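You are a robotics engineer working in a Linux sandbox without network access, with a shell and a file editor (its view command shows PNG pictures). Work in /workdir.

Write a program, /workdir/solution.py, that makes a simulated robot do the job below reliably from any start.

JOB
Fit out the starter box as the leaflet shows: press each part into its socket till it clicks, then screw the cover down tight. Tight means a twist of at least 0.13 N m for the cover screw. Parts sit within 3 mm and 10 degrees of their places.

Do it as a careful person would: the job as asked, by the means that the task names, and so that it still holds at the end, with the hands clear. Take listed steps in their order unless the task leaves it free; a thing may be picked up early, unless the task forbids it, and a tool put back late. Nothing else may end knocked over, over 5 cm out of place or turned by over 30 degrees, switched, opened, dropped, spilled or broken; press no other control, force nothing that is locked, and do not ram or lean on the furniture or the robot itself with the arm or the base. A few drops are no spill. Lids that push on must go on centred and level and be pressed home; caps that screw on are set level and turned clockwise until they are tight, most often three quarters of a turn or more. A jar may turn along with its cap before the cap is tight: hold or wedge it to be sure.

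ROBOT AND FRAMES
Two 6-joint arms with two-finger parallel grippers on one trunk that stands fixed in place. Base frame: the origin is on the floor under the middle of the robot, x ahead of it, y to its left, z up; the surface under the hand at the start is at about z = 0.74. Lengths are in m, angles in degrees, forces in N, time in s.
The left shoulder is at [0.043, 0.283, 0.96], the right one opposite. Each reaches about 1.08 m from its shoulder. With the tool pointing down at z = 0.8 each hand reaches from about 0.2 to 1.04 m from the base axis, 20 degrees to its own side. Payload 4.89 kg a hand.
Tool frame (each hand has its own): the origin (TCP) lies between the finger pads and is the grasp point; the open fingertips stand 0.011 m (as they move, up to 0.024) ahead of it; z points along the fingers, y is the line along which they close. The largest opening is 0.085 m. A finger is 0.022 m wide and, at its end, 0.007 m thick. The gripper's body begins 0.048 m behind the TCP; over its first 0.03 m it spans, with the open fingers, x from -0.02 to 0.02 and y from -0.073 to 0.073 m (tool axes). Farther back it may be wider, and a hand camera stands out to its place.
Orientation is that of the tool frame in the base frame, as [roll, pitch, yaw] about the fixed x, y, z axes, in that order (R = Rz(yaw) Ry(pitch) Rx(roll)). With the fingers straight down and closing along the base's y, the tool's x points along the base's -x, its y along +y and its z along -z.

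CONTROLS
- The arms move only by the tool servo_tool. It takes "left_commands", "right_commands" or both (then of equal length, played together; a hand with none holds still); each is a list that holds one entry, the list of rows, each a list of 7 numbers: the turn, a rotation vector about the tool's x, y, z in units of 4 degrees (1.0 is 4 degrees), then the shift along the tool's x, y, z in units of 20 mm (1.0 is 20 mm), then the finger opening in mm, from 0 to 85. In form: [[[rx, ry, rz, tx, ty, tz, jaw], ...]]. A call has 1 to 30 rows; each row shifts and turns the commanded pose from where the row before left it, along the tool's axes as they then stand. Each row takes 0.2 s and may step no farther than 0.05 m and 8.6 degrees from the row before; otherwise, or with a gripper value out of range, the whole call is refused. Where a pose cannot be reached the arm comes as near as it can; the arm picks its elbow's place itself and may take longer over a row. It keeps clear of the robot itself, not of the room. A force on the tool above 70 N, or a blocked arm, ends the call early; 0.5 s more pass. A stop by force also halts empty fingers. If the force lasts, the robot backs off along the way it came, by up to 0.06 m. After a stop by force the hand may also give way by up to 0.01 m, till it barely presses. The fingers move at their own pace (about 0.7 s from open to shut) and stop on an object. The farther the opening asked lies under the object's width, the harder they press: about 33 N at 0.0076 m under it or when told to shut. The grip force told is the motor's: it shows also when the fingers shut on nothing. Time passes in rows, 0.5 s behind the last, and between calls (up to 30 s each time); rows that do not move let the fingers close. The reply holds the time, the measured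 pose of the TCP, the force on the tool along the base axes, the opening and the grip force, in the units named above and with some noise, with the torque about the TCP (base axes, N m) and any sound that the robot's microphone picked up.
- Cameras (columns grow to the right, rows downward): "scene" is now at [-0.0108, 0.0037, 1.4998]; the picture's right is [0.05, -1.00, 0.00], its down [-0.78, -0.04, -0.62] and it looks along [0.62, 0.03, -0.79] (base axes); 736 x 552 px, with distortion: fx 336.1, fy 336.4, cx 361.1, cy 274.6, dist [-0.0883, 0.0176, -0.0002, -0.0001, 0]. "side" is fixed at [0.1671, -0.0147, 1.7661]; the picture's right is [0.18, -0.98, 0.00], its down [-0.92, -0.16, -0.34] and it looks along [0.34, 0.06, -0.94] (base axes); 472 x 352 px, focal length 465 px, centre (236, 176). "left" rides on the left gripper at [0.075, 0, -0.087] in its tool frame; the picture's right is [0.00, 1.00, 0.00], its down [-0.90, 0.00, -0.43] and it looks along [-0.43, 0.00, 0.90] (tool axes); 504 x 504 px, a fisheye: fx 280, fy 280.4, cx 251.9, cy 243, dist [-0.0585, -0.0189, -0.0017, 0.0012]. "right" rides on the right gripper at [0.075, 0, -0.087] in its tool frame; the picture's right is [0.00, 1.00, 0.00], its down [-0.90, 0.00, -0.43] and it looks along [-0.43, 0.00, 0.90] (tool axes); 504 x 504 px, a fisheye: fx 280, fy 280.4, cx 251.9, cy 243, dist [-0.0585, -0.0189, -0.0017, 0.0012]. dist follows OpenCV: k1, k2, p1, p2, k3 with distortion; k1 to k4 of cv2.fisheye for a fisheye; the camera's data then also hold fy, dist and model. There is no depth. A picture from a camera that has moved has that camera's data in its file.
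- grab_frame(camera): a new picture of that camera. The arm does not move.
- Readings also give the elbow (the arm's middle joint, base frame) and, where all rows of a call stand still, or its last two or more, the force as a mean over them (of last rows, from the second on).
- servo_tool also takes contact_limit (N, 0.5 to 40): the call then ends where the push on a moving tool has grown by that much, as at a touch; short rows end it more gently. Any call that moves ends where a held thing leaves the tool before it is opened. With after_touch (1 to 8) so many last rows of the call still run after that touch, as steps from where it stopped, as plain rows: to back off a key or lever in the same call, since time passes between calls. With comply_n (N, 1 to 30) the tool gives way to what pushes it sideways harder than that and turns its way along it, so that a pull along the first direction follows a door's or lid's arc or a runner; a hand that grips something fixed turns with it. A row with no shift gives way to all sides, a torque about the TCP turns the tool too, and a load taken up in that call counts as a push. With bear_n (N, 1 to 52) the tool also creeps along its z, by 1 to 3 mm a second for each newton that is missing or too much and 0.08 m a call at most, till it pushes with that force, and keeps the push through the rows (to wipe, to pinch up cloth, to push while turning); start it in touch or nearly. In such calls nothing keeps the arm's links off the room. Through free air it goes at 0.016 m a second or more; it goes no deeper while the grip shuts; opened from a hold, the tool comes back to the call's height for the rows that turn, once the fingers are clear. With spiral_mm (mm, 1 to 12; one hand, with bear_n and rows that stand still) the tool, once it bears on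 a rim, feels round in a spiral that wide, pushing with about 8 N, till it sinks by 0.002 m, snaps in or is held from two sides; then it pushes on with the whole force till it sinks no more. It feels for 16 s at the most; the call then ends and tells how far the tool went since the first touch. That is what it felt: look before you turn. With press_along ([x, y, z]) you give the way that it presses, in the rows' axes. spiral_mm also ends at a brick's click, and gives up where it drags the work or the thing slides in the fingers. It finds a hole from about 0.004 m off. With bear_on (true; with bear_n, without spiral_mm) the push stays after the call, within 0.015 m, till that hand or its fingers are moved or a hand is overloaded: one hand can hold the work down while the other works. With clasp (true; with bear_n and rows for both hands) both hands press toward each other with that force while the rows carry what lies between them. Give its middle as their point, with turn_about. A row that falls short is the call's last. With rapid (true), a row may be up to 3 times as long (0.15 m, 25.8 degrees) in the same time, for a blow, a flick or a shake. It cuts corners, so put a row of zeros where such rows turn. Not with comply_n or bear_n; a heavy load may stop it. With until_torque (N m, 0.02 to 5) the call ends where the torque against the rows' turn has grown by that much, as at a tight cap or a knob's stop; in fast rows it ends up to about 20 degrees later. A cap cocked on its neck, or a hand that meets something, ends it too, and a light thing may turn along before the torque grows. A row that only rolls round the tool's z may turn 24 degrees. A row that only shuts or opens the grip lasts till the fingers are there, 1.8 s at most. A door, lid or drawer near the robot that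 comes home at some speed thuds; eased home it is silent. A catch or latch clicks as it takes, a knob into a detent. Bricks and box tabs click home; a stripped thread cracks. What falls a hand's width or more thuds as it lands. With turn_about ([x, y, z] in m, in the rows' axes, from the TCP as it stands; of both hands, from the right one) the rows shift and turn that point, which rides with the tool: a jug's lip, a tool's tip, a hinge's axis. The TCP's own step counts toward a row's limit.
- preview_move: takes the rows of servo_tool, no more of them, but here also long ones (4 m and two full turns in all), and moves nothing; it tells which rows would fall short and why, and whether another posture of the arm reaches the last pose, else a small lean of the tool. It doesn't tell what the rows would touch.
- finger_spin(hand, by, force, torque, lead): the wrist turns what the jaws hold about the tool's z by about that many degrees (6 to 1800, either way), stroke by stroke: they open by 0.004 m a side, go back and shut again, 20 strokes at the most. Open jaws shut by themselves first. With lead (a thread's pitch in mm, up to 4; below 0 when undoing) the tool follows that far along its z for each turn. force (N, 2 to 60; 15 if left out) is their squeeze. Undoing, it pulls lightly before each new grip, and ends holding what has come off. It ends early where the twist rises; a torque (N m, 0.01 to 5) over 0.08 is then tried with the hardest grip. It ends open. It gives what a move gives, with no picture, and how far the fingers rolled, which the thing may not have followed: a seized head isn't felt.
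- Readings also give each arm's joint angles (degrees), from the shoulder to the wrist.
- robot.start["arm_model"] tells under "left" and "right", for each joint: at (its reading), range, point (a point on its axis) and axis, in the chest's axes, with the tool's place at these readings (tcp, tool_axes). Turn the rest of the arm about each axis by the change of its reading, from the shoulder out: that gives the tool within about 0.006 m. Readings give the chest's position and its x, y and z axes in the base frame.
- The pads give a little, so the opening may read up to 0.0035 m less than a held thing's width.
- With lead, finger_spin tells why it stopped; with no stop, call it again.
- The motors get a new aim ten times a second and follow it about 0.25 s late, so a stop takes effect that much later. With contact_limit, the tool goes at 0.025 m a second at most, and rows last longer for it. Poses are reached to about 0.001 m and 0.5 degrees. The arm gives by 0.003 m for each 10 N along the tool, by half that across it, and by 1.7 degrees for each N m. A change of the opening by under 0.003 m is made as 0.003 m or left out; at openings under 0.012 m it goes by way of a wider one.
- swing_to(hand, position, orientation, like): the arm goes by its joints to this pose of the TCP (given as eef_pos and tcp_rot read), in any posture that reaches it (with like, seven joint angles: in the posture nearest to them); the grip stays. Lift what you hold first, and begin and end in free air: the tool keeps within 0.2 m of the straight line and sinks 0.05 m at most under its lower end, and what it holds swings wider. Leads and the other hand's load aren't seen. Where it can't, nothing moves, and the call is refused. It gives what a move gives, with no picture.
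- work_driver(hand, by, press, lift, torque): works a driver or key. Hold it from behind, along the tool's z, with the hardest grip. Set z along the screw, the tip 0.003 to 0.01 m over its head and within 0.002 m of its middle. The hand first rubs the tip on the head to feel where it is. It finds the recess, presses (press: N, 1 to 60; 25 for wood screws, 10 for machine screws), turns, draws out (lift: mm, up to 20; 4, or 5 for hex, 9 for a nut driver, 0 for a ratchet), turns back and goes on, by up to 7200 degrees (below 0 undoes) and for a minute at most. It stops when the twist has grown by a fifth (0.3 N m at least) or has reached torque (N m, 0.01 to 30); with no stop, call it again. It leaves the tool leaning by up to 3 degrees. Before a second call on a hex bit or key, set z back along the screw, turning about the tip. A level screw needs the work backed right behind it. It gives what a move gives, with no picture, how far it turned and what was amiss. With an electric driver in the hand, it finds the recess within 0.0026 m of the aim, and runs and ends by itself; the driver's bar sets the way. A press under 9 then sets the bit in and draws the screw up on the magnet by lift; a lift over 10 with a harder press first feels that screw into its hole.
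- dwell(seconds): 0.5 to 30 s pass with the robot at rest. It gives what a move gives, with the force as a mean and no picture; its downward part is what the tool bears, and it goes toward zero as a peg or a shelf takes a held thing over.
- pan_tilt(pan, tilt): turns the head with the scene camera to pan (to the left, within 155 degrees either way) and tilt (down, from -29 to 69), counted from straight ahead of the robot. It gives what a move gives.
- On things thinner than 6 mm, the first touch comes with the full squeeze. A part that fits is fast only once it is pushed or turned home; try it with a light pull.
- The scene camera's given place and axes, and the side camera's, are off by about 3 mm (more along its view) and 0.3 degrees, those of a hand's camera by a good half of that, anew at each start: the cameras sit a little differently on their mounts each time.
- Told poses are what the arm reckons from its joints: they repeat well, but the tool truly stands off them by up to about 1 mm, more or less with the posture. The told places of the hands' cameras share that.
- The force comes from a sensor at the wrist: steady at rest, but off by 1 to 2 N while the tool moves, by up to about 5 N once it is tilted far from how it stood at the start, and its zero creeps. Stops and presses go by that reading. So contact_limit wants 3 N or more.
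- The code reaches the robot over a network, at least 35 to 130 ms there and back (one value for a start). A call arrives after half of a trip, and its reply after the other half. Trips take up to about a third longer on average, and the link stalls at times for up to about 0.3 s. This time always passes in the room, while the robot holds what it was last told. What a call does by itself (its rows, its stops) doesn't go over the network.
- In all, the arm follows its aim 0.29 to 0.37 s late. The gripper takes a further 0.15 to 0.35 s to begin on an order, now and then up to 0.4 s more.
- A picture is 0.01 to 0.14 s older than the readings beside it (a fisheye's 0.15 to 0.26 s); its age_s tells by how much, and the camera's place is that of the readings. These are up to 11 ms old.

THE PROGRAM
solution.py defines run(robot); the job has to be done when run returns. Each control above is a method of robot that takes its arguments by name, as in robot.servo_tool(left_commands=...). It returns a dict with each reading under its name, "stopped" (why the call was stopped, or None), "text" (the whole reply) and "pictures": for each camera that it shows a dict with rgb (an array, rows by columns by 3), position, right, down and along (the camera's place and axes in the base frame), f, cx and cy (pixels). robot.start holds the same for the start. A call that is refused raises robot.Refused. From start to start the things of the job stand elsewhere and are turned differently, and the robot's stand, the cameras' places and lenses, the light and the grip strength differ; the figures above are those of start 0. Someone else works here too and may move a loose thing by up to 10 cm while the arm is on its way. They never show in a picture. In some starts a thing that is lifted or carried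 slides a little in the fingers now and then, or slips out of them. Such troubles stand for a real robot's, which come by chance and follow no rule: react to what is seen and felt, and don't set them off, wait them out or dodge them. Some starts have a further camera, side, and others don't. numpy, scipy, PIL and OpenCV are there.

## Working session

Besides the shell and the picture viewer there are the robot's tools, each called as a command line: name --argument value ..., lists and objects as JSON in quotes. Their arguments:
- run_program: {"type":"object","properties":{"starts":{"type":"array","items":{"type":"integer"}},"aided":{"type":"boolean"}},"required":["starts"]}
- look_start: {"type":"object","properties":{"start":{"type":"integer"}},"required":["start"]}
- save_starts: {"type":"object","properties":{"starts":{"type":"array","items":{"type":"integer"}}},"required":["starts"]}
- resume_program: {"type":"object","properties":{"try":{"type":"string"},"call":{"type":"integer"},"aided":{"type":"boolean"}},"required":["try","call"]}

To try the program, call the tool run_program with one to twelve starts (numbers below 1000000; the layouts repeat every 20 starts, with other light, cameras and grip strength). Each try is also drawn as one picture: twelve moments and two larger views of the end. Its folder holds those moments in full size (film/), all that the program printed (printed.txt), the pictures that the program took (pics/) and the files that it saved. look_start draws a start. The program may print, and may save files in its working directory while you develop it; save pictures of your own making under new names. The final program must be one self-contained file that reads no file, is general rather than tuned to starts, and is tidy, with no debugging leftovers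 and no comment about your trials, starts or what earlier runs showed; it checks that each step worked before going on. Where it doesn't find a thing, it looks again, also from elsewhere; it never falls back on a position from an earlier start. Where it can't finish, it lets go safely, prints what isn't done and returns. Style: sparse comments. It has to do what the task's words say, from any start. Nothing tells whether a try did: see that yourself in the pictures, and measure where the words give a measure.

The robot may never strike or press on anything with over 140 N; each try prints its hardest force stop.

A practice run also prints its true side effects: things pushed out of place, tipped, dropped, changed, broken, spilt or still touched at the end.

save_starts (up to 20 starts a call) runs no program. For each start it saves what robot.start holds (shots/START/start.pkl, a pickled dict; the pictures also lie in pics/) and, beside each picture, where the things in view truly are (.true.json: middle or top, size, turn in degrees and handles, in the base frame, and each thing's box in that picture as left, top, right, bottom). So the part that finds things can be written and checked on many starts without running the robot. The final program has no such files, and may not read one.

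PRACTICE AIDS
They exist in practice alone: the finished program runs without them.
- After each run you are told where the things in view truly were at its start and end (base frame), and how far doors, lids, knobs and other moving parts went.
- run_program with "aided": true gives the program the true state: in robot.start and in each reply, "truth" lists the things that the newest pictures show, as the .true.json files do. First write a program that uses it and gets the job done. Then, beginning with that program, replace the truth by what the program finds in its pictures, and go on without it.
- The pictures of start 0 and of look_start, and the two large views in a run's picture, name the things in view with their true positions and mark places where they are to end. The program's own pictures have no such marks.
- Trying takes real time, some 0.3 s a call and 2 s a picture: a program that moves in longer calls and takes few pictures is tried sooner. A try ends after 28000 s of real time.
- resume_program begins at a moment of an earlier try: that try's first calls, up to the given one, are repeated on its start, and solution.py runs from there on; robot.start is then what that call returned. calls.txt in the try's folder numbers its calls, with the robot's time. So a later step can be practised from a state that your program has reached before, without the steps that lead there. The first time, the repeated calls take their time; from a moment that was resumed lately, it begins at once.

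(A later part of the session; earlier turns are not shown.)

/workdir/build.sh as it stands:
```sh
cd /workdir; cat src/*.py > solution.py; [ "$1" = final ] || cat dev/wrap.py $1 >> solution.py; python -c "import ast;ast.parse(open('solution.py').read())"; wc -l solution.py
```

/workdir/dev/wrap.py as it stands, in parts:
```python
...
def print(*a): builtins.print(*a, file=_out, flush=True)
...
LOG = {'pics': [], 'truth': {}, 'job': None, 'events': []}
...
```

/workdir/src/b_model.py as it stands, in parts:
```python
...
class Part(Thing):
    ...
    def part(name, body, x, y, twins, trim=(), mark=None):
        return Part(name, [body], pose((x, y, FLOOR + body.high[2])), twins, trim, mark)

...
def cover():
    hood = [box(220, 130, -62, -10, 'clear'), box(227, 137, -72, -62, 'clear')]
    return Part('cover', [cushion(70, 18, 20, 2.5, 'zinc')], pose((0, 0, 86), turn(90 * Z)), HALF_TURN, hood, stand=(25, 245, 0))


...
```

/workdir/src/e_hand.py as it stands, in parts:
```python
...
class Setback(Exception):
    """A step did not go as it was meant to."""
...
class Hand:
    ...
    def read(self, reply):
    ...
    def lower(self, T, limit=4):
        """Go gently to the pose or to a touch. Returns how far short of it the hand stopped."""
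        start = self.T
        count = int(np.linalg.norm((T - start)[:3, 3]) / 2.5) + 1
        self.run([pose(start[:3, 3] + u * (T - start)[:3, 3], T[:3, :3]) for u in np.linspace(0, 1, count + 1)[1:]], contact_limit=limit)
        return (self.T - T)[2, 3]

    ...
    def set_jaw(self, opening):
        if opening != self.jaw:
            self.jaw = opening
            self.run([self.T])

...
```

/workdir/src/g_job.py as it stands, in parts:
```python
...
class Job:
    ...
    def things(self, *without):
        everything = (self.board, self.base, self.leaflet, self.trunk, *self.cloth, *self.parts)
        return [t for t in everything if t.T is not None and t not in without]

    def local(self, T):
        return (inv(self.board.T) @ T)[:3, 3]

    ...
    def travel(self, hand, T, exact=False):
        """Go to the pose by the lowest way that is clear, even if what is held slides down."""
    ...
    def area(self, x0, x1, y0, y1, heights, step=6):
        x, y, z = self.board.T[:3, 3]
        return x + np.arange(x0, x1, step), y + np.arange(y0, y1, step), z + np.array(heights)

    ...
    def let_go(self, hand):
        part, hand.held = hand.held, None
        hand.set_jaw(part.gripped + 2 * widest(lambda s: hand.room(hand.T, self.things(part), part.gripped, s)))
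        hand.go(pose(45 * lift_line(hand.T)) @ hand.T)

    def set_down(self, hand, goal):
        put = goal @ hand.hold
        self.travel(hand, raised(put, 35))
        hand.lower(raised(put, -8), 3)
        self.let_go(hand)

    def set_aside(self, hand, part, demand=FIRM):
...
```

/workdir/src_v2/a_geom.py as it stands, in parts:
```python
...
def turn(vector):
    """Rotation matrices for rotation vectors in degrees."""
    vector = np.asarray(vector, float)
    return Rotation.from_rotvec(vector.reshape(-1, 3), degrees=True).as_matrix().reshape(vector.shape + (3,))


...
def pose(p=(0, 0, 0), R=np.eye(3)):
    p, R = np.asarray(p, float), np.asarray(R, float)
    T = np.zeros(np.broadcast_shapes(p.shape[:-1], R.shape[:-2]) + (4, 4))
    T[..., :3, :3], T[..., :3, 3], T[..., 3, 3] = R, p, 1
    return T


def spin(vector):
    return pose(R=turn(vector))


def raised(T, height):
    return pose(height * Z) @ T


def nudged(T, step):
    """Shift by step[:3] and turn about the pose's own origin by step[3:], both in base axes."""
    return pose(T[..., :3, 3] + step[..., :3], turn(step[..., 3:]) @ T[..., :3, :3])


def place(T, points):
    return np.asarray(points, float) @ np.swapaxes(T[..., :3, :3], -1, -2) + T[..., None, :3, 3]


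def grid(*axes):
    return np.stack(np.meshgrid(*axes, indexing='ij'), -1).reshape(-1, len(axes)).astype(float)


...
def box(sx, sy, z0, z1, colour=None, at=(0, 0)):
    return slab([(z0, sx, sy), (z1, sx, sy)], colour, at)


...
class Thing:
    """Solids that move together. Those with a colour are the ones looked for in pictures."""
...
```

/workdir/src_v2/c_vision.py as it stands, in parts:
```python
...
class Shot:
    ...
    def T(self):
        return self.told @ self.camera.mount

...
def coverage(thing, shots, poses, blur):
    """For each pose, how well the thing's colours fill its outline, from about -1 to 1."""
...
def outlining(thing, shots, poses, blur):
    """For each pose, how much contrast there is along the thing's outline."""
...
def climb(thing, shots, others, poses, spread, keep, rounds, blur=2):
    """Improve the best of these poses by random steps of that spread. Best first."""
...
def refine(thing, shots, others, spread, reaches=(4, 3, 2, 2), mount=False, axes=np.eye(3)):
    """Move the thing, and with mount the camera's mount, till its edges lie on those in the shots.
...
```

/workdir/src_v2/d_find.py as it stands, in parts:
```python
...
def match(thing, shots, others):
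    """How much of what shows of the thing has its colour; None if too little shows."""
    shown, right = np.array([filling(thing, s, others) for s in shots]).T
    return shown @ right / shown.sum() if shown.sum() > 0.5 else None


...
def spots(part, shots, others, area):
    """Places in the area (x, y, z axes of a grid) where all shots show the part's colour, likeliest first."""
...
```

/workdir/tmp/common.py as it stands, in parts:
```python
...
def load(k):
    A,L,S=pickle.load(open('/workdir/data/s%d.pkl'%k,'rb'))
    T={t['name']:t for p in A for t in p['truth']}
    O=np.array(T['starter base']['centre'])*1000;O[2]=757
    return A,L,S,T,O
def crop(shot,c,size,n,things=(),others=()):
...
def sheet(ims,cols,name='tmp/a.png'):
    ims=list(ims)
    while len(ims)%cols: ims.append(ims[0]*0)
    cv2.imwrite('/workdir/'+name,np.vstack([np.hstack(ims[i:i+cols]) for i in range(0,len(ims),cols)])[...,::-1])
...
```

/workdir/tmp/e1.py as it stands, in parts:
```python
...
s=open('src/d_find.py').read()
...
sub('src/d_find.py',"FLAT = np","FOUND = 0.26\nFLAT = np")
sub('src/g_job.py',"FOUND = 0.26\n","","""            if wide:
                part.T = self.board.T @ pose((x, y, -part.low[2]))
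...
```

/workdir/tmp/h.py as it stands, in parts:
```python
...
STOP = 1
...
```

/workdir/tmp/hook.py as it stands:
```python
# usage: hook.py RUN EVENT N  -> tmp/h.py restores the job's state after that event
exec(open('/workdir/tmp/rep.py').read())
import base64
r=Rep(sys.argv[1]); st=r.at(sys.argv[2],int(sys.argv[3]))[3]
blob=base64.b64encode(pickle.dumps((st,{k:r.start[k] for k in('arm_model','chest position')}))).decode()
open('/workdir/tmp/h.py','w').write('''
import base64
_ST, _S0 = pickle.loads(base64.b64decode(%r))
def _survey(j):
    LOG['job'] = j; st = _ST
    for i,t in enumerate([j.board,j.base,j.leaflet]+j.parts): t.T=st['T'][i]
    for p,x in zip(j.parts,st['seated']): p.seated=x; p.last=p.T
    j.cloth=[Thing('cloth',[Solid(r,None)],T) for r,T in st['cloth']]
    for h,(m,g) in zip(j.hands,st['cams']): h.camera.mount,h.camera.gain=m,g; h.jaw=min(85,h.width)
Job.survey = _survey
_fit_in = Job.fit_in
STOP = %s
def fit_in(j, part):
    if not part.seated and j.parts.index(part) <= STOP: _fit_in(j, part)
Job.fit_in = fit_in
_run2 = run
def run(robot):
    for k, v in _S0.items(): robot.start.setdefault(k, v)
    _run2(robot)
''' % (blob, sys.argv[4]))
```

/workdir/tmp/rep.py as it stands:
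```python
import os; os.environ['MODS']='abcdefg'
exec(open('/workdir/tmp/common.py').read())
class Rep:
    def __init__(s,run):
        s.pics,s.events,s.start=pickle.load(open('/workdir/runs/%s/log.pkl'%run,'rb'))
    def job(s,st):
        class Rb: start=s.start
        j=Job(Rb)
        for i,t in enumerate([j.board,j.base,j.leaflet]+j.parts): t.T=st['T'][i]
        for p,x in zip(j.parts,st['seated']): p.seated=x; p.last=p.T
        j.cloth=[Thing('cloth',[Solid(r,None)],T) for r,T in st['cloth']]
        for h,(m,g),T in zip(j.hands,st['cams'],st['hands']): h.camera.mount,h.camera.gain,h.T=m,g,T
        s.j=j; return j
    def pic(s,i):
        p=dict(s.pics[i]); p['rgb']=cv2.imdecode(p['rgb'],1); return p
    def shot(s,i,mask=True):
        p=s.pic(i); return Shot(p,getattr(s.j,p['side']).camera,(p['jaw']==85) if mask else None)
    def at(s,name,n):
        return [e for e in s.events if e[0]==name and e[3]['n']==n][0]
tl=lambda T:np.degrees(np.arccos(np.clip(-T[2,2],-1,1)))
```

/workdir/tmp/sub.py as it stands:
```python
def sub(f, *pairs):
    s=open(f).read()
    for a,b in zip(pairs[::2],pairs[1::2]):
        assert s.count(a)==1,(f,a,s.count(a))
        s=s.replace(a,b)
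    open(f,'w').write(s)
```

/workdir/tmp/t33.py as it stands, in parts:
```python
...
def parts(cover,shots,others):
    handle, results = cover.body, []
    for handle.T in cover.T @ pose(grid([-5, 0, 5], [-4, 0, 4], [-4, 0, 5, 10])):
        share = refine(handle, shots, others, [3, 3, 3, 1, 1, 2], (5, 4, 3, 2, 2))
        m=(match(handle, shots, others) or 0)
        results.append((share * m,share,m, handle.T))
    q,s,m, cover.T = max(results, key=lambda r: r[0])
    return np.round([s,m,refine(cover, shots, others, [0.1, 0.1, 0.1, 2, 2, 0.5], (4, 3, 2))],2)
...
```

```bash
cd /workdir/src && cat > ../tmp/e2.py <<'E'
exec(open('/workdir/tmp/sub.py').read())
sub('g_job.py',
"""        put = goal @ hand.hold
        self.travel(hand, raised(put, 35))
        hand.lower(raised(put, -8), 3)
        self.let_go(hand)
""", """        part, put = hand.held, goal @ hand.hold
        self.travel(hand, raised(put, 35))
        hand.lower(raised(put, -8), 3)
        part.T = goal
        self.let_go(hand)
""")
E
python ../tmp/e2.py; cd ..; grep -n "inspect\|identify cover\|identify screw" runs/028_start24/log.txt | cut -c1-80
cat > tmp/drop.py <<'E'
# usage: drop.py INDEX FRACTION  (appends to tmp/h.py)
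import sys
open('/workdir/tmp/h.py','a').write('''
_go_run = Hand.run
DROP = [%s, %s, False]
def drop_run(self, poses, **o):
    j = LOG['job']
    if not DROP[2] and self.held is j.parts[DROP[0]] and np.linalg.norm((poses[-1] - self.T)[:2, 3]) > 40:
        DROP[2] = True
        d = np.array([np.linalg.norm((T - self.T)[:2, 3]) for T in poses]); k = np.argmax(d >= DROP[1] * d[-1])
        _go_run(self, list(poses[:k + 1]))
        print('DROP at', j.local(self.held.T))
        part, self.held = self.held, None
        self.set_jaw(50); self.set_jaw(0)
        part.last, part.T = part.T, None
        raise Setback('it slipped out of the fingers')
    _go_run(self, poses, **o)
Hand.run = drop_run
''' % tuple(sys.argv[1:3]))
E
awk '$2>1470 && $2<1540' runs/028_start24/calls.txt | tail -40 | tr '\n' ';'
```

```text
2:  t65 #8 identify cover n4 True q0.59 ev0.00 [ 24.3 245.2  70.9] up[-0.  0.  1
123:  t1503 #129 inspect  (15s)
124:  t1535 #133 identify cover n4 True q0.53 ev0.00 [ 25.7 244.8  71.9] up[0. 0
131:  t1616 #138 identify cover n4 True q0.55 ev0.00 [-1.  -1.  85.3] up[ 0. -0.
132:  t1648 #142 identify screw n4 True q0.48 ev0.00 [-46.  146.4  23. ] up[-0. 
140:  t1883 #148 identify screw n4 True q0.47 ev-2.00 [ 0.4 98.  85.5] up[ 0. -0
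142:  t1913 #152 identify screw n4 True q0.50 ev0.00 [ -46.9 -154.9   23.1] up[-
150:  t2154 #158 identify screw n4 True q0.48 ev-2.00 [ -0.3 -98.1  84.9] up[0. 
580 1472.5 s servo_tool;581 1473.9 s servo_tool;582 1475.2 s servo_tool;583 1482.0 s servo_tool;584 1482.9 s servo_tool;585 1484.4 s servo_tool;586 1489.5 s servo_tool;587 1489.6 s grab_frame;588 1494.5 s servo_tool;589 1494.6 s grab_frame;590 1497.7 s servo_tool;591 1497.8 s grab_frame;592 1502.8 s servo_tool;593 1502.8 s grab_frame;594 1521.0 s servo_tool;595 1521.0 s grab_frame;596 1525.8 s servo_tool;597 1525.8 s grab_frame;598 1530.6 s servo_tool;599 1530.6 s grab_frame;600 1535.4 s servo_tool;601 1535.4 s grab_frame;
```

```bash
cd /workdir && cat > tmp/mk.sh <<'E'
# mk.sh RUN EVENT N STOP DROPINDEX FRACTION
cd /workdir; python tmp/hook.py $1 $2 $3 $4; echo "Job.inspect = lambda j: None" >> tmp/h.py; python tmp/drop.py $5 $6; bash build.sh tmp/h.py
E
bash tmp/mk.sh 028_start24 inspect 129 10 10 0.5
```

```text
1678 solution.py
```

resume_program --try "028_start24" --call 593 --aided true

```text
start 24: the program ran to its end; ended at 1709 s after 67 calls; force stops 0; side effects: none; picture: runs/029_start24/film.png
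truly, at the start (base frame, m): starter cover middle [0.67, 0.34, 0.798], turned 0.0 degrees; start capacitor middle [0.77, 0.116, 0.774], turned -163.0 degrees; air switch middle [0.683, -0.101, 0.771], turned -167.0 degrees; start relay middle [0.804, -0.268, 0.751], turned -45.0 degrees; surge module middle [0.753, -0.268, 0.758], turned -90.0 degrees; overload breaker middle [0.748, -0.007, 0.765], turned 173.0 degrees; red jumper middle [0.51, -0.094, 0.747], turned -130.0 degrees; yellow jumper middle [0.557, -0.157, 0.764], turned 127.0 degrees; green jumper middle [0.51, -0.039, 0.747], turned 38.0 degrees; cartridge fuse middle [0.67, -0.167, 0.768], turned 0.0 degrees; cartridge fuse middle [0.67, -0.221, 0.768], turned 0.0 degrees; cover screw middle [0.598, 0.242, 0.772], turned -90.0 degrees; cover screw middle [0.598, -0.06, 0.772], turned -90.0 degrees; starter base middle [0.645, 0.095, 0.793], turned -90.0 degrees; shop towel middle [0.746, -0.432, 0.756], its own corners [[0.772, -0.454, 0.741], [0.806, -0.365, 0.772], [0.766, -0.325, 0.741], [0.647, -0.539, 0.741]], 27% lying open; starter kit board middle [0.67, 0.095, 0.755], turned -90.0 degrees
truly, at the end (base frame, m): starter cover middle [0.644, 0.095, 0.812], turned -90.0 degrees; start capacitor middle [0.675, 0.16, 0.795], turned -27.0 degrees; air switch middle [0.669, 0.106, 0.784], turned -89.0 degrees; start relay middle [0.673, 0.058, 0.787], turned -90.0 degrees; surge module middle [0.675, 0.022, 0.79], turned 90.0 degrees; overload breaker middle [0.612, 0.019, 0.788], turned -90.0 degrees; red jumper middle [0.611, 0.106, 0.781], turned 90.0 degrees; yellow jumper middle [0.611, 0.078, 0.781], turned 90.0 degrees; green jumper middle [0.611, 0.05, 0.781], turned 90.0 degrees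; cartridge fuse middle [0.601, 0.154, 0.78], turned 90.0 degrees; cartridge fuse middle [0.63, 0.154, 0.78], turned -90.0 degrees; cover screw middle [0.598, 0.242, 0.772], turned -90.0 degrees; cover screw middle [0.598, -0.06, 0.772], turned -90.0 degrees
seated xxxxxxxxxxx--
```

```bash
cd /workdir && cut -c1-200 runs/029_start24/log.txt | head -40; bash tmp/mk.sh 028_start24 inspect 129 10 10 0.75
```

```text
  t1521 #4 identify cover n4 True q0.53 ev0.00 [ 25.8 244.9  71.9] up[0. 0. 1.] err[ 1.1  1.  -0.1] tilt 0/0 (3s)
  t1521 #4 choose w18 merit 12.2 tilt 0>0 up[-0.  0.  1.] hold[ 0.   0.  -7.5] room 6.0 6.0 (0s)
  t1543 #5 grip left w18.1 (0s)
DROP at [ 11.9 106.6 176.2]
cover: it slipped out of the fingers
  t1568 #9 identify cover n4 True q0.37 ev0.00 [ 25.1 115.9  87.9] up[ 0.  -0.1  1. ] err[4.7 3.2 1. ] tilt 4/14 (22s)
  t1605 #13 identify cover n4 True q0.41 ev0.00 [ 26.  116.5  87. ] up[ 0.  -0.1  1. ] err[4.3 2.5 0.3] tilt 7/14 (3s)
  t1605 #13 choose w18 merit 12.5 tilt 7>0 up[-0.  0.  1.] hold[ 0.   0.  -7.5] room 6.0 6.0 (0s)
  t1630 #14 grip left w19.2 (0s)
      t1648 l [  0.8  -0.6 113.3] F[-0.7  2.2 -2.7] w18.1 | stopped in row 30 (left hand): TOUCH; the commanded pose now | 
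  t1648 #14 bring_in high 9.2 (0s)
  t1669 #14 install  (0s)
  t1698 #18 identify cover n4 True q0.54 ev0.00 [-0.6  0.3 85.4] up[-0.  0.  1.] err[ 0.5  1.2 -0.6] tilt 0/0 (4s)
Not done: screw, screw
1678 solution.py
```

resume_program --try "028_start24" --call 593 --aided true

```text
start 24: the program ran to its end; ended at 6123 s after 834 calls; force stops 8, the hardest at 97 N; side effects: none; picture: runs/030_start24/film.png
truly, at the start (base frame, m): starter cover middle [0.67, 0.34, 0.798], turned 0.0 degrees; start capacitor middle [0.77, 0.116, 0.774], turned -163.0 degrees; air switch middle [0.683, -0.101, 0.771], turned -167.0 degrees; start relay middle [0.804, -0.268, 0.751], turned -45.0 degrees; surge module middle [0.753, -0.268, 0.758], turned -90.0 degrees; overload breaker middle [0.748, -0.007, 0.765], turned 173.0 degrees; red jumper middle [0.51, -0.094, 0.747], turned -130.0 degrees; yellow jumper middle [0.557, -0.157, 0.764], turned 127.0 degrees; green jumper middle [0.51, -0.039, 0.747], turned 38.0 degrees; cartridge fuse middle [0.67, -0.167, 0.768], turned 0.0 degrees; cartridge fuse middle [0.67, -0.221, 0.768], turned 0.0 degrees; cover screw middle [0.598, 0.242, 0.772], turned -90.0 degrees; cover screw middle [0.598, -0.06, 0.772], turned -90.0 degrees; starter base middle [0.645, 0.095, 0.793], turned -90.0 degrees; shop towel middle [0.746, -0.432, 0.756], its own corners [[0.772, -0.454, 0.741], [0.806, -0.365, 0.772], [0.766, -0.325, 0.741], [0.647, -0.539, 0.741]], 27% lying open; starter kit board middle [0.67, 0.095, 0.755], turned -90.0 degrees
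truly, at the end (base frame, m): starter cover middle [0.642, 0.157, 0.824], turned -79.0 degrees; start capacitor middle [0.676, 0.158, 0.795], turned -27.0 degrees; air switch middle [0.67, 0.104, 0.784], turned -89.0 degrees; start relay middle [0.674, 0.055, 0.788], turned -90.0 degrees; surge module middle [0.676, 0.021, 0.79], turned 90.0 degrees; overload breaker middle [0.613, 0.017, 0.788], turned -90.0 degrees; red jumper middle [0.612, 0.104, 0.781], turned 90.0 degrees; yellow jumper middle [0.612, 0.076, 0.781], turned 90.0 degrees; green jumper middle [0.612, 0.048, 0.781], turned 90.0 degrees; cartridge fuse middle [0.602, 0.152, 0.78], turned 90.0 degrees; cartridge fuse middle [0.631, 0.152, 0.78], turned -90.0 degrees; cover screw middle [0.599, 0.24, 0.775], turned -83.0 degrees; cover screw middle [0.598, -0.06, 0.772], turned -90.0 degrees
seated xxxxxxxxxx---
```

```bash
cd /workdir && cut -c1-200 runs/030_start24/log.txt | head -40
```

```text
  t1521 #4 identify cover n4 True q0.58 ev0.00 [ 25.8 244.8  71.9] up[0. 0. 1.] err[ 1.1  0.7 -0.1] tilt 0/0 (3s)
  t1521 #4 choose w18 merit 12.2 tilt 0>0 up[-0.  0.  1.] hold[ 0.   0.  -7.5] room 6.0 6.0 (0s)
  t1543 #5 grip left w18.1 (0s)
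DROP at [  6.8  61.3 175.4]
cover: it slipped out of the fingers
  t1568 #9 identify cover n4 False q0.17 ev0.00 none (43s)
  t1623 #13 identify cover n4 False q0.17 ev0.00 none (43s)
  t1674 #17 identify cover n4 False q0.06 ev0.00 none (40s)
  t1725 #21 identify cover n4 False q0.19 ev0.00 none (41s)
  t1777 #25 identify cover n4 False q0.03 ev0.00 none (40s)
  t1828 #29 identify cover n4 False q0.14 ev0.00 none (45s)
  t1880 #33 identify cover n4 False q0.18 ev0.00 none (44s)
cover: it was not found
  t1931 #37 identify cover n4 False q0.20 ev0.00 none (44s)
  t1984 #41 identify cover n4 False q0.14 ev0.00 none (42s)
  t2035 #45 identify cover n4 False q0.13 ev0.00 none (38s)
  t2087 #49 identify cover n4 False q0.20 ev0.00 none (40s)
  t2138 #53 identify cover n4 False q0.03 ev0.00 none (39s)
  t2190 #57 identify cover n4 False q0.14 ev0.00 none (45s)
  t2241 #61 identify cover n4 False q0.18 ev0.00 none (43s)
cover: it was not found
  t2292 #65 identify cover n4 False q0.17 ev0.00 none (45s)
  t2345 #69 identify cover n4 False q0.19 ev0.00 none (47s)
  t2396 #73 identify cover n4 False q0.06 ev0.00 none (37s)
  t2448 #77 identify cover n4 False q0.19 ev0.00 none (41s)
  t2499 #81 identify cover n4 False q0.03 ev0.00 none (42s)
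  t2551 #85 identify cover n4 False q0.23 ev0.00 none (44s)
  t2602 #89 identify cover n4 False q0.15 ev0.00 none (45s)
cover: it was not found
  t2654 #93 identify cover n4 False q0.16 ev0.00 none (47s)
  t2708 #97 identify cover n4 False q0.18 ev0.00 none (50s)
  t2759 #101 identify cover n4 False q0.06 ev0.00 none (43s)
  t2810 #105 identify cover n4 False q0.22 ev0.00 none (47s)
  t2862 #109 identify cover n4 False q0.04 ev0.00 none (43s)
  t2913 #113 identify cover n4 False q0.16 ev0.00 none (44s)
  t2965 #117 identify cover n4 False q0.16 ev0.00 none (45s)
cover: it was not found
  t3016 #121 identify cover n4 False q0.17 ev0.00 none (48s)
  t3069 #125 identify cover n4 False q0.21 ev0.00 none (47s)
  t3120 #129 identify cover n4 False q0.06 ev0.00 none (43s)
```

```bash
cd /workdir && grep -v "False" runs/030_start24/log.txt | cut -c1-200 | sed -n '5,60p'; cat > tmp/t49.py <<'E'
exec(open('/workdir/tmp/rep.py').read())
r=Rep('030_start24'); e=r.at('identify',9); j=r.job(e[2])
print([t for t in r.pics[6]['truth'] if 'starter cover' in t['name']])
c=np.array([642,157,824.])
ims=[crop(r.shot(i),c,330,400) for i in range(5,9)]
r=Rep('029_start24'); e=r.at('identify',9); j=r.job(e[3])
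ims+=[crop(r.shot(i),j.cover.T[:3,3]-30*Z,330,400,[j.cover],[]) for i in range(5,9)]
sheet(ims,4)
E
python tmp/t49.py
```

```text
cover: it slipped out of the fingers
cover: it was not found
cover: it was not found
cover: it was not found
cover: it was not found
cover: it was not found
cover: it was not found
  t3996 #197 identify cover n4 True q0.32 ev0.00 [ -5.1 109.9   3.4] up[-0.  0.  1.] err[  3.3  23.9 -91.5] tilt 2/12 (46s)
cover: it was not found
  t4667 #249 identify cover n4 True q0.33 ev0.00 [-18.8 110.6   6.2] up[-0.1 -0.1  1. ] err[-12.9  20.7 -88.5] tilt 8/12 (49s)
cover: it was not found
cover: it was not found
cover: it was not found
  t6060 #357 identify cover n4 True q0.29 ev0.00 [-19.7 112.1   6.5] up[0.  0.1 1. ] err[-10.4  28.4 -88.3] tilt 6/12 (47s)
      t6094 l [ -3.1 112.4  92.2] F[-0.7  4.6  4.5] w84.7 | stopped in row 10 (left hand): the force on the tool passed  | 
cover: stopped in row 10 (left hand): the force on the tool passed its limit at 71 N (the readings are from after the stop); the commanded pose is now the measured one
      t6097 l [ -8.3 101.9  91.9] F[-2.9  2.9  5.5] w86.4 | stopped in row 4 (left hand): the force on the tool passed i | 
cover: stopped in row 4 (left hand): the force on the tool passed its limit at 70 N (the readings are from after the stop); the commanded pose is now the measured one
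      t6100 l [-9.4 98.5 92.9] F[-2.3  2.9  5.8] w86.4 | stopped in row 4 (left hand): the force on the tool passed i | 
cover: stopped in row 4 (left hand): the force on the tool passed its limit at 73 N (the readings are from after the stop); the commanded pose is now the measured one
      t6102 l [-9.1 98.9 94.6] F[-2.   4.2  5. ] w85.7 | stopped in row 3 (left hand): the force on the tool passed i | 
cover: stopped in row 3 (left hand): the force on the tool passed its limit at 70 N (the readings are from after the stop); the commanded pose is now the measured one
      t6105 l [-8.5 99.  94.8] F[-1.7  2.6  6.4] w85.7 | stopped in row 3 (left hand): the force on the tool passed i | 
cover: stopped in row 3 (left hand): the force on the tool passed its limit at 70 N (the readings are from after the stop); the commanded pose is now the measured one
      t6108 l [-8.3 97.6 92.4] F[-14.2   2.2  43.9] w86.8 | stopped in row 2 (left hand): the force on the tool passed i | 
cover: stopped in row 2 (left hand): the force on the tool passed its limit at 97 N (the readings are from after the stop); the commanded pose is now the measured one
      t6110 l [ -8.2  96.6 130.9] F[-1.3  2.4  1.1] w85.1 | stopped in row 3 (left hand): the held thing left the tool;  | 
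cover: stopped in row 3 (left hand): the held thing left the tool; the commanded pose is now the measured one
      t6112 l [-7.8 97.9 95.4] F[-2.6  3.2  6.6] w85.7 | stopped in row 5 (left hand): the force on the tool passed i | 
cover: stopped in row 5 (left hand): the force on the tool passed its limit at 70 N (the readings are from after the stop); the commanded pose is now the measured one
      t6115 l [-8.3 98.3 95.2] F[-2.1  3.3  6.3] w85.7 | stopped in row 3 (left hand): the force on the tool passed i | 
cover: stopped in row 3 (left hand): the force on the tool passed its limit at 70 N (the readings are from after the stop); the commanded pose is now the measured one
Traceback (most recent call last):
  File "solution.py", line 1630, in work
    try: _work(self)
         ~~~~~^^^^^^
  File "solution.py", line 1537, in work
    self.fit_in(part)
    ~~~~~~~~~~~^^^^^^
  File "solution.py", line 1656, in fit_in
    if not part.seated and j.parts.index(part) <= STOP: _fit_in(j, part)
                                                        ~~~~~~~^^^^^^^^^
  File "solution.py", line 1520, in fit_in
    raise Setback(f'the {part.name} could not be put in')
<run_path>.Setback: the cover could not be put in

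Stopped: the cover could not be put in
Not done: cover, screw, screw
[{'name': 'starter cover', 'centre': [0.636, 0.183, 0.821], 'size': [0.227, 0.137, 0.082], 'yaw': -74.0, 'tilt': 12, 'foot_top_z': [0.757, 0.886]}]
```

View /workdir/tmp/a.png

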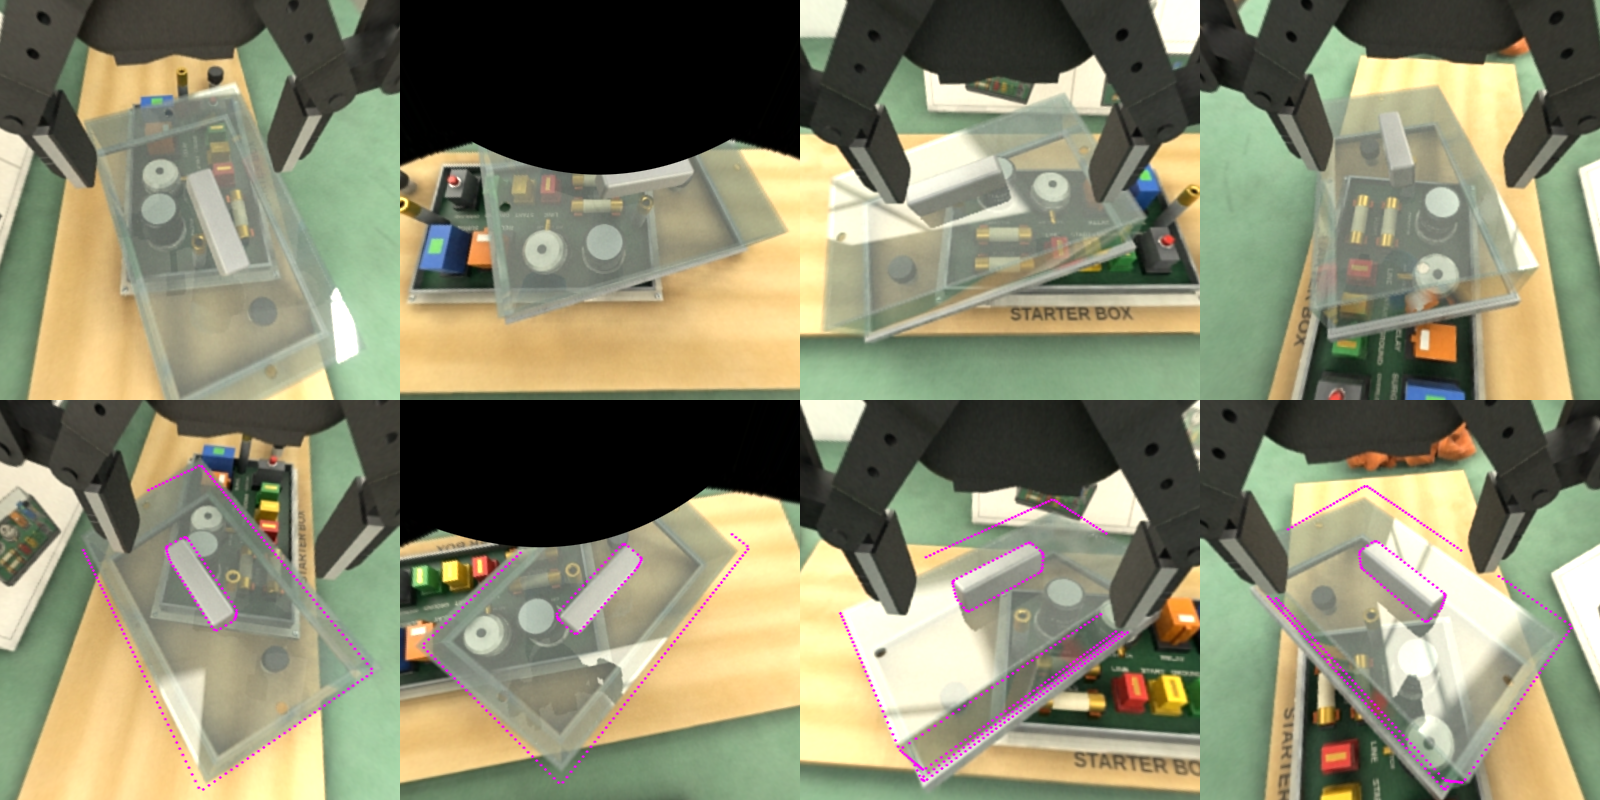

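```bash
cd /workdir && cat > tmp/t50.py <<'E'
exec(open('/workdir/tmp/rep.py').read())
import glob
out=[]
for d in sorted(glob.glob('runs/01[3-6]*/log.pkl')+glob.glob('runs/02[1289]*/log.pkl')+glob.glob('runs/030*/log.pkl')):
    run=d.split('/')[1]; r=Rep(run); k=0; n0=0; truth=None
    for e in r.events:
        n1=e[3]['n']
        if e[0]=='identify' and e[1]==[10]:
            idx=list(range(max(n0,n1-4),n1))
            ts=[t for i in idx for t in (r.pics[i]['truth'] or []) if t['name']=='starter cover']
            truth=ts[0] if ts else truth
            wide=r.pics[idx[0]]['position'][2]>0.995 and all(abs(r.pics[i]['tool'][2,2]+1)<0.01 for i in idx) if idx else False
            k+=1
            if len(idx)>1 and (not run.startswith('030') or k<16 or e[3]['T'][13] is not None):
                out.append(dict(run=run,n=n1,wide=wide,before=e[2],after=e[3],pics=[{a:b for a,b in r.pics[i].items() if a!='truth'} for i in idx],truth=truth,start=r.start))
        n0=n1
pickle.dump(out,open('tmp/covers.pkl','wb')); print(len(out),sum(o['wide'] for o in out))
E
python tmp/t50.py; cat > tmp/cov.py <<'E'
exec(open('/workdir/tmp/rep.py').read())
C=pickle.load(open('/workdir/tmp/covers.pkl','rb'))
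def setup(o):
    r=Rep.__new__(Rep); r.pics,r.start=o['pics'],o['start']; j=r.job(o['before'])
    return j,[r.shot(i) for i in range(len(r.pics))]
def cerr(j,o,T=None):
    T=j.cover.T if T is None else T
    if T is None: return 'none'
    c=place(T,[(j.cover.low+j.cover.high)/2])[0]
    return '%s tilt %.0f/%s'%((c-np.array(o['truth']['centre'])*1000).round(1),np.degrees(np.arccos(min(1,T[2,2]))),o['truth'].get('tilt'))
E
cat > tmp/t51.py <<'E'
exec(open('/workdir/tmp/cov.py').read())
for o in [o for o in C if o['wide']][-24:]:
    j,shots=setup(o); x,y,_=j.local(pose(np.mean([s.eye for s in shots],0))); x+=17
    t=time.time(); S=spots(j.cover,shots,j.things(j.cover),j.area(x-150,x+150,y-150,y+150,range(48,150,9)))
    h=np.array(o['truth']['centre'])*1000+31*Z
    d=[np.linalg.norm(s-h) for s in S]
    print(o['run'],o['n'],'%.0f %.0f'%(x,y),j.local(pose(h)).round(),len(S),np.round(d),'%.1f'%(time.time()-t))
E
python tmp/t51.py
```

```text
141 66
022_start7 8 25 246 [ 24. 245.  72.] 16 [ 30. 117. 112.  86.  57.  91.  85.  35.  96. 120.  62. 113.  99.  30. 105.  86.] 0.0
028_start23 8 24 244 [ 24. 245.  72.] 16 [ 33. 116.  32. 108. 108. 117.  87.  23. 108.  87.  95. 121.  86.  99. 113.  96.] 0.1
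028_start24 8 24 245 [ 23. 245.  71.] 16 [ 28. 107. 113. 112.  91.  31. 117.  85.  86.  85.   5. 108.  95.  62. 122.  33.] 0.1
028_start25 8 24 244 [ 26. 245.  72.] 16 [ 32.  97. 114. 115.  49.  98.  99. 115. 116.  29.  12.  86.  73. 115.  96.  68.] 0.0
028_start26 8 26 245 [ 24. 245.  73.] 16 [ 24.  99.  98. 112.  80.  99.  96.  83. 118.  26.  74.  89.  19.  57. 109.  52.] 0.0
028_start28 8 25 245 [ 26. 244.  72.] 16 [ 24. 114. 115. 100. 115.  48.  91.  99.  68. 121. 101. 106.  86.  96.  24.  74.] 0.0
029_start24 9 12 106 [ 19. 111.  87.] 16 [ 82. 126.  36. 118. 111.  88.  90.  84.  46.  32.  94.  45. 112. 123. 130.  51.] 0.0
030_start24 9 6 61 [-9. 87. 95.] 16 [123.  97. 101.  81.  13. 115.  52.  55.  42.  25. 102.  80.  89.  20.  94.  97.] 0.0
030_start24 13 15 -59 [-9. 87. 95.] 16 [114. 111.  72.  79.  11. 104. 130.  83. 202. 116. 108.  91. 136.  67.  62.  93.] 0.0
030_start24 17 25 -329 [-9. 87. 95.] 16 [535. 555. 568. 340. 332. 361. 371. 400. 479. 520. 574. 500. 494. 521. 521. 571.] 0.0
030_start24 21 -171 -59 [-9. 87. 95.] 16 [ 99.  91. 179. 134. 105. 123.  94.  80.  99.  85. 192.  76.  71.  96.  38.  65.] 0.0
030_start24 25 -170 -329 [-9. 87. 95.] 16 [555. 543. 529. 545. 398. 447. 500. 369. 543. 411. 608. 470. 315. 421. 426. 434.] 0.0
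030_start24 29 25 244 [-9. 87. 95.] 16 [ 97.  42.  82.  73.  58. 105.  79. 108.  86.  41.  48.  82.  60.  84.  67.  59.] 0.0
030_start24 33 -170 245 [-9. 87. 95.] 16 [ 90.  86. 112.  81. 104. 121.  40.  66. 115.  85.  91.  64.  72.  49.  65. 118.] 0.0
030_start24 37 6 61 [-9. 87. 95.] 16 [ 37.  98. 123.   8.  64. 103.  34.  49.  25.  97.  61. 110.  84.  95. 120.  85.] 0.0
030_start24 41 15 -59 [-9. 87. 95.] 16 [104. 114. 111.  72.  10. 108. 111.  83.  93. 130.  63. 127.  89.  93. 137. 118.] 0.0
030_start24 45 25 -329 [-9. 87. 95.] 16 [555. 535. 339. 357. 331. 568. 574. 350. 363. 371. 479. 400. 494. 520. 521. 316.] 0.0
030_start24 49 -170 -59 [-9. 87. 95.] 16 [ 90.  98. 190. 134. 106. 122.  81.  69.  82.  99. 100.  78.  96.  44. 126. 192.] 0.0
030_start24 53 -170 -329 [-9. 87. 95.] 16 [555. 529. 543. 545. 398. 447. 543. 411. 369. 470. 480. 542. 422. 426. 489. 608.] 0.0
030_start24 57 25 244 [-9. 87. 95.] 16 [ 90.  82.  87. 110.  77.  38.  61.  71.  52.  41. 118.  47.  86.  64.  59.  82.] 0.0
030_start24 61 -171 245 [-9. 87. 95.] 16 [ 96.  83.  84. 112.  82.  80.  97. 119. 117.  66.  37.  99.  50.  76.  52.  63.] 0.0
030_start24 197 25 245 [-9. 87. 95.] 16 [ 82.  61. 110.  90.  77.  81.  38.  66.  93.  52. 108.  42. 121.  80.  65.  65.] 0.0
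030_start24 249 25 244 [-9. 87. 95.] 16 [ 97.  61. 105.  82.  73.  93.  90.  42.  61.  43.  63. 115.  73.  82.  60.  80.] 0.0
030_start24 357 25 245 [-9. 87. 95.] 16 [ 93.  82.  78.  79.  42.  98. 110.  54. 119.  48.  46.  82.  44.  58.  61.  80.] 0.0
```

```bash
cd /workdir && cat > tmp/t51.py <<'E'
exec(open('/workdir/tmp/cov.py').read())
def fit_cover(cover, shots, others, shifts=grid([-5, 0, 5], [-4, 0, 4], [-4, 0, 5, 10])):
    handle, results = cover.body, []
    for handle.T in cover.T @ pose(shifts):
        share = refine(handle, shots, others, [3, 3, 3, 3, 3, 2], (5, 4, 3, 2, 2))
        results.append((share * (match(handle, shots, others) or 0), handle.T))
    quality, best = max(results, key=lambda r: r[0])
    results = []
    for cover.T in best @ spin(np.arange(-30, 31, 5)[:, None] * X):
        results.append((refine(cover, shots, others, [0.3, 0.3, 0.3, 2, 2, 0.5], (4, 3, 2)), cover.T))
    share, cover.T = max(results, key=lambda r: r[0])
    global DBG; DBG='%.2f %.2f'%(quality,share)
    return np.sqrt(quality * share)
sel=[o for o in C if o['wide']]
for o in sel[-20:-8]+sel[-3:]:
    j,shots=setup(o); x,y,_=j.local(pose(np.mean([s.eye for s in shots],0))); x+=17
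    h=np.array(o['truth']['centre'])*1000+31*Z
    if np.linalg.norm((j.local(pose(h))-(x,y,0))[:2])>200: continue
    t=time.time(); cover=j.cover; handle=cover.body; others=j.things(cover)
    start=j.board.T@pose((x,y,72))
    tile=grid(np.arange(-16,17,8),np.arange(-16,17,8),np.arange(-17,70,10),[0],[0],np.arange(0,180,12))
    P=np.array([climb(handle,shots,[],nudged(start,tile+(a,b,0,0,0,0)),np.array([5,5,5,5,5,5]),3,10,4)[0] for a,b in grid(np.arange(-120,121,40),np.arange(-120,121,40))])
    t1=time.time()-t
    m=coverage(handle,shots,P,1)+2*outlining(handle,shots,P,1); P=P[np.argsort(-m)]; m=np.sort(m)[::-1]
    print(o['run'],o['n'],'%.0f %.0f'%(x,y),'%.0fs'%t1, [('%.2f'%a,int(np.linalg.norm(T[:3,3]-h))) for a,T in zip(m[:8],P)])
    for T in P[:4]:
        t=time.time(); cover.T=T; q=fit_cover(cover,shots,others,grid([-4,0,4],[0],[0])); print('    %.2f'%q,DBG,cerr(j,o),'%.1fs'%(time.time()-t))
E
timeout 560 python tmp/t51.py
```

```text
028_start26 8 26 245 47s [('1.79', 1), ('1.57', 104), ('1.56', 106), ('1.55', 105), ('1.54', 3), ('1.54', 108), ('1.53', 113), ('1.51', 107)]
    0.60 0.61 0.58 [ 0.3  0.3 -1.6] tilt 0/0 1.0s
    0.30 0.41 0.22 [100.5  -7.9 -19.4] tilt 2/0 1.2s
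    0.31 0.41 0.23 [101.1  -7.5 -19.6] tilt 1/0 1.0s
    0.30 0.42 0.21 [101.   -1.5 -19.9] tilt 0/0 1.0sTraceback (most recent call last):
  File "/workdir/tmp/t51.py", line 16, in <module>
    j,shots=setup(o); x,y,_=j.local(pose(np.mean([s.eye for s in shots],0))); x+=17
            ~~~~~^^^
  File "<string>", line 4, in setup
  File "<string>", line 8, in job
  File "<string>", line 1024, in __init__
TypeError: 'Part' object is not callable
```

```bash
cd /workdir && sed -i 's/t=time.time(); cover=j.cover; handle=cover.body; others=j.things(cover)/t=time.time(); cv=j.cover; handle=Thing("",[box(69,17,-9.5,9.5,"zinc")]); others=j.things(cv)/; s/cover.T=T; q=fit_cover(cover,/cv.T=T; q=fit_cover(cv,/; s/np.arange(-16,17,8),np.arange(-16,17,8),np.arange(-17,70,10),\[0\],\[0\],np.arange(0,180,12)/np.arange(-15,17,10),np.arange(-15,17,10),np.arange(-15,70,12),[0],[0],np.arange(0,180,15)/; s/5,5,5,5,5,5\]),3,10,4/5,5,5,5,5,5]),3,10,5/' tmp/t51.py; timeout 560 python tmp/t51.py
```

```text
028_start26 8 26 245 9s [('1.77', 1), ('1.56', 107), ('1.54', 6), ('1.52', 108), ('1.52', 111), ('1.51', 112), ('1.50', 109), ('1.46', 116)]
    0.59 0.61 0.57 [ 0.3  0.2 -1.6] tilt 0/0 0.9s
    0.30 0.41 0.21 [100.8  -7.8 -19.6] tilt 2/0 1.0s
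    0.31 0.36 0.27 [6.7 0.4 1.9] tilt 12/0 0.9s
    0.30 0.43 0.21 [101.2  -0.1 -20.1] tilt 1/0 1.0s
028_start28 8 25 245 9s [('1.77', 0), ('1.59', 106), ('1.57', 114), ('1.55', 16), ('1.55', 106), ('1.54', 109), ('1.54', 109), ('1.52', 106)]
    0.57 0.58 0.55 [-0.1  0.4 -1.9] tilt 0/0 1.0s
    0.28 0.44 0.18 [ 99.2   8.6 -20. ] tilt 3/0 1.0s
    0.17 0.19 0.16 [105.6  -5.  -44.6] tilt 2/0 1.0s
    0.29 0.27 0.32 [-0.2  0.1 15.7] tilt 1/0 1.0s
029_start24 9 12 106 9s [('1.92', 8), ('1.85', 7), ('1.82', 9), ('1.63', 62), ('1.63', 43), ('1.60', 45), ('1.54', 60), ('1.47', 61)]
    0.57 0.59 0.56 [ 1.2  0.5 -0.1] tilt 13/14 1.3s
    0.55 0.55 0.56 [ 1.2  0.5 -0.1] tilt 13/14 1.3s
    0.58 0.59 0.56 [ 1.2  0.5 -0.1] tilt 13/14 1.3s
    0.23 0.21 0.26 [ -4.7 -48.1 -34.8] tilt 40/14 1.5s
030_start24 9 6 61 9s [('1.67', 100), ('1.64', 88), ('1.62', 15), ('1.60', 85), ('1.58', 63), ('1.58', 92), ('1.58', 41), ('1.55', 44)]
    0.21 0.26 0.16 [ 17.6 -75.1 -54.2] tilt 15/12 1.3s
    0.19 0.21 0.17 [ 28.  -62.6 -60.9] tilt 13/12 1.2s
    0.33 0.40 0.27 [  4.6  -2.6 -14.2] tilt 17/12 1.2s
    0.17 0.23 0.13 [ 53.1 -50.3 -52.5] tilt 25/12 1.3s
030_start24 13 15 -59 9s [('1.34', 84), ('1.33', 34), ('1.31', 37), ('1.22', 78), ('1.22', 111), ('1.21', 78), ('1.13', 60), ('1.10', 56)]
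    0.15 0.17 0.14 [  7.5 -68.2 -45.6] tilt 33/12 1.5s
    0.17 0.17 0.17 [-11.6 -11.7 -28.5] tilt 18/12 1.2s
    0.15 0.19 0.12 [ 21.6 -23.9 -26.8] tilt 15/12 1.3s
    0.17 0.20 0.15 [-14.9 -78.7   9.2] tilt 13/12 1.2s
030_start24 29 25 244 8s [('1.49', 73), ('1.45', 77), ('1.42', 76), ('1.32', 74), ('1.28', 63), ('1.24', 59), ('1.14', 62), ('1.02', 72)]
    0.15 0.20 0.12 [ 13.8  25.8 -70. ] tilt 17/12 1.2s
    0.24 0.32 0.18 [ 21.9  40.  -59.2] tilt 13/12 1.1s
    0.16 0.22 0.11 [ -8.1  37.5 -62.8] tilt 14/12 1.1s
    0.19 0.22 0.17 [-20.   30.4 -63.8] tilt 19/12 1.1s
030_start24 37 6 61 8s [('1.63', 73), ('1.60', 102), ('1.57', 16), ('1.56', 83), ('1.55', 24), ('1.55', 25), ('1.54', 60), ('1.54', 42)]
    0.21 0.23 0.19 [ 15.5 -37.  -27.5] tilt 53/12 1.5s
    0.19 0.25 0.15 [ 22.1 -84.6 -56.6] tilt 4/12 1.3s
    0.33 0.41 0.26 [ -1.9  -3.1 -15. ] tilt 11/12 1.3s
    0.18 0.19 0.16 [ 20.9 -68.  -57.7] tilt 29/12 1.3s
030_start24 41 15 -59 9s [('1.47', 85), ('1.40', 37), ('1.36', 39), ('1.35', 79), ('1.35', 112), ('1.33', 111), ('1.33', 78), ('1.21', 113)]
    0.16 0.19 0.14 [ 21.9 -67.5 -57.1] tilt 21/12 1.7s
    0.18 0.19 0.16 [-10.6 -20.5 -33.2] tilt 13/12 1.3s
    0.13 0.16 0.11 [ 16.  -25.9 -29. ] tilt 21/12 1.3s
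    0.18 0.22 0.14 [-13.1 -83.6  12. ] tilt 19/12 1.5s
030_start24 197 25 245 9s [('1.40', 77), ('1.35', 68), ('1.30', 65), ('1.16', 62), ('1.11', 68), ('1.05', 69), ('1.01', 61), ('1.00', 63)]
    0.15 0.18 0.14 [ -3.6  20.9 -74.2] tilt 14/12 1.2s
    0.13 0.15 0.12 [ -3.2  29.9 -58.3] tilt 7/12 1.1s
    0.14 0.15 0.12 [ -6.   24.7 -56.1] tilt 12/12 1.4s
    0.19 0.18 0.20 [ 12.6   0.  -56.5] tilt 34/12 1.3s
030_start24 249 25 244 8s [('1.46', 78), ('1.41', 67), ('1.37', 73), ('1.31', 61), ('1.30', 74), ('1.23', 75), ('1.21', 59), ('1.01', 57)]
    0.15 0.18 0.13 [ -4.3  33.6 -74.8] tilt 3/12 1.2s
    0.20 0.24 0.16 [ 13.   34.8 -60. ] tilt 6/12 1.3s
    0.15 0.18 0.13 [-12.4  19.6 -64.8] tilt 17/12 1.2s
    0.15 0.19 0.12 [  7.2  49.4 -43.8] tilt 23/12 1.3s
030_start24 357 25 245 8s [('1.50', 79), ('1.44', 68), ('1.43', 60), ('1.24', 59), ('1.21', 76), ('1.17', 53), ('1.05', 64), ('1.03', 71)]
    0.26 0.34 0.20 [ -6.7  27.9 -79.7] tilt 9/12 1.1s
    0.16 0.18 0.14 [  5.7  27.4 -60.6] tilt 3/12 1.2s
    0.18 0.23 0.14 [ -6.2  18.4 -52.4] tilt 15/12 1.3s
    0.15 0.18 0.13 [-28.2  33.4 -41.9] tilt 19/12 1.3s
```

```bash
cd /workdir && sed -n '1,13p' tmp/t51.py > tmp/t52.py && cat >> tmp/t52.py <<'E'
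ims=[]
for o in [o for o in C if o['run'].startswith('030') and o['n'] in (9,13,29,37)]:
    j,shots=setup(o); cv=j.cover; others=j.things(cv)
    h=np.array(o['truth']['centre'])*1000+31*Z
    cv.T=pose(h,turn(-74*Z)@turn(-12*Y)); best=(0,0)
    for s in (-12,12):
        cv.T=pose(h,turn(-74*Z)@turn(s*Y)); q=fit_cover(cv,shots,others); 
        if q>best[0]: best=(q,cv.T,DBG)
    cv.T=best[1]; print(o['n'],best[0],best[2],cerr(j,o),j.local(cv.T)); hd=Thing("",[box(69,17,-9.5,9.5,"zinc")])
    print('  merit',[(coverage(hd,shots,cv.T[None],b),outlining(hd,shots,cv.T[None],b)) for b in (1,2.5,5)])
    ims+=[crop(s,cv.T[:3,3],200,300,[cv],[]) for s in shots]
sheet(ims,4)
E
python tmp/t52.py
```

```text
9 0.599901254619476 0.62 0.58 [ 1.1 -0.   0.1] tilt 12/12 [-10.14  93.11  94.36]
  merit [(array([0.83]), array([0.43])), (array([0.81]), array([0.35])), (array([0.77]), array([0.29]))]
13 0.4547278773525013 0.54 0.38 [ 0.1  0.8 -0.2] tilt 11/12 [-11.01  93.64  94.15]
  merit [(array([0.44]), array([0.29])), (array([0.43]), array([0.24])), (array([0.41]), array([0.2]))]
29 0.5314747304704597 0.56 0.51 [ 1.  -1.5  0.5] tilt 13/12 [-10.03  92.05  94.75]
  merit [(array([0.46]), array([0.21])), (array([0.45]), array([0.18])), (array([0.43]), array([0.17]))]
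37 0.6152717247778873 0.63 0.60 [ 1.2 -0.1 -0.2] tilt 12/12 [-10.07  93.03  94.12]
  merit [(array([0.83]), array([0.43])), (array([0.82]), array([0.35])), (array([0.78]), array([0.29]))]
```

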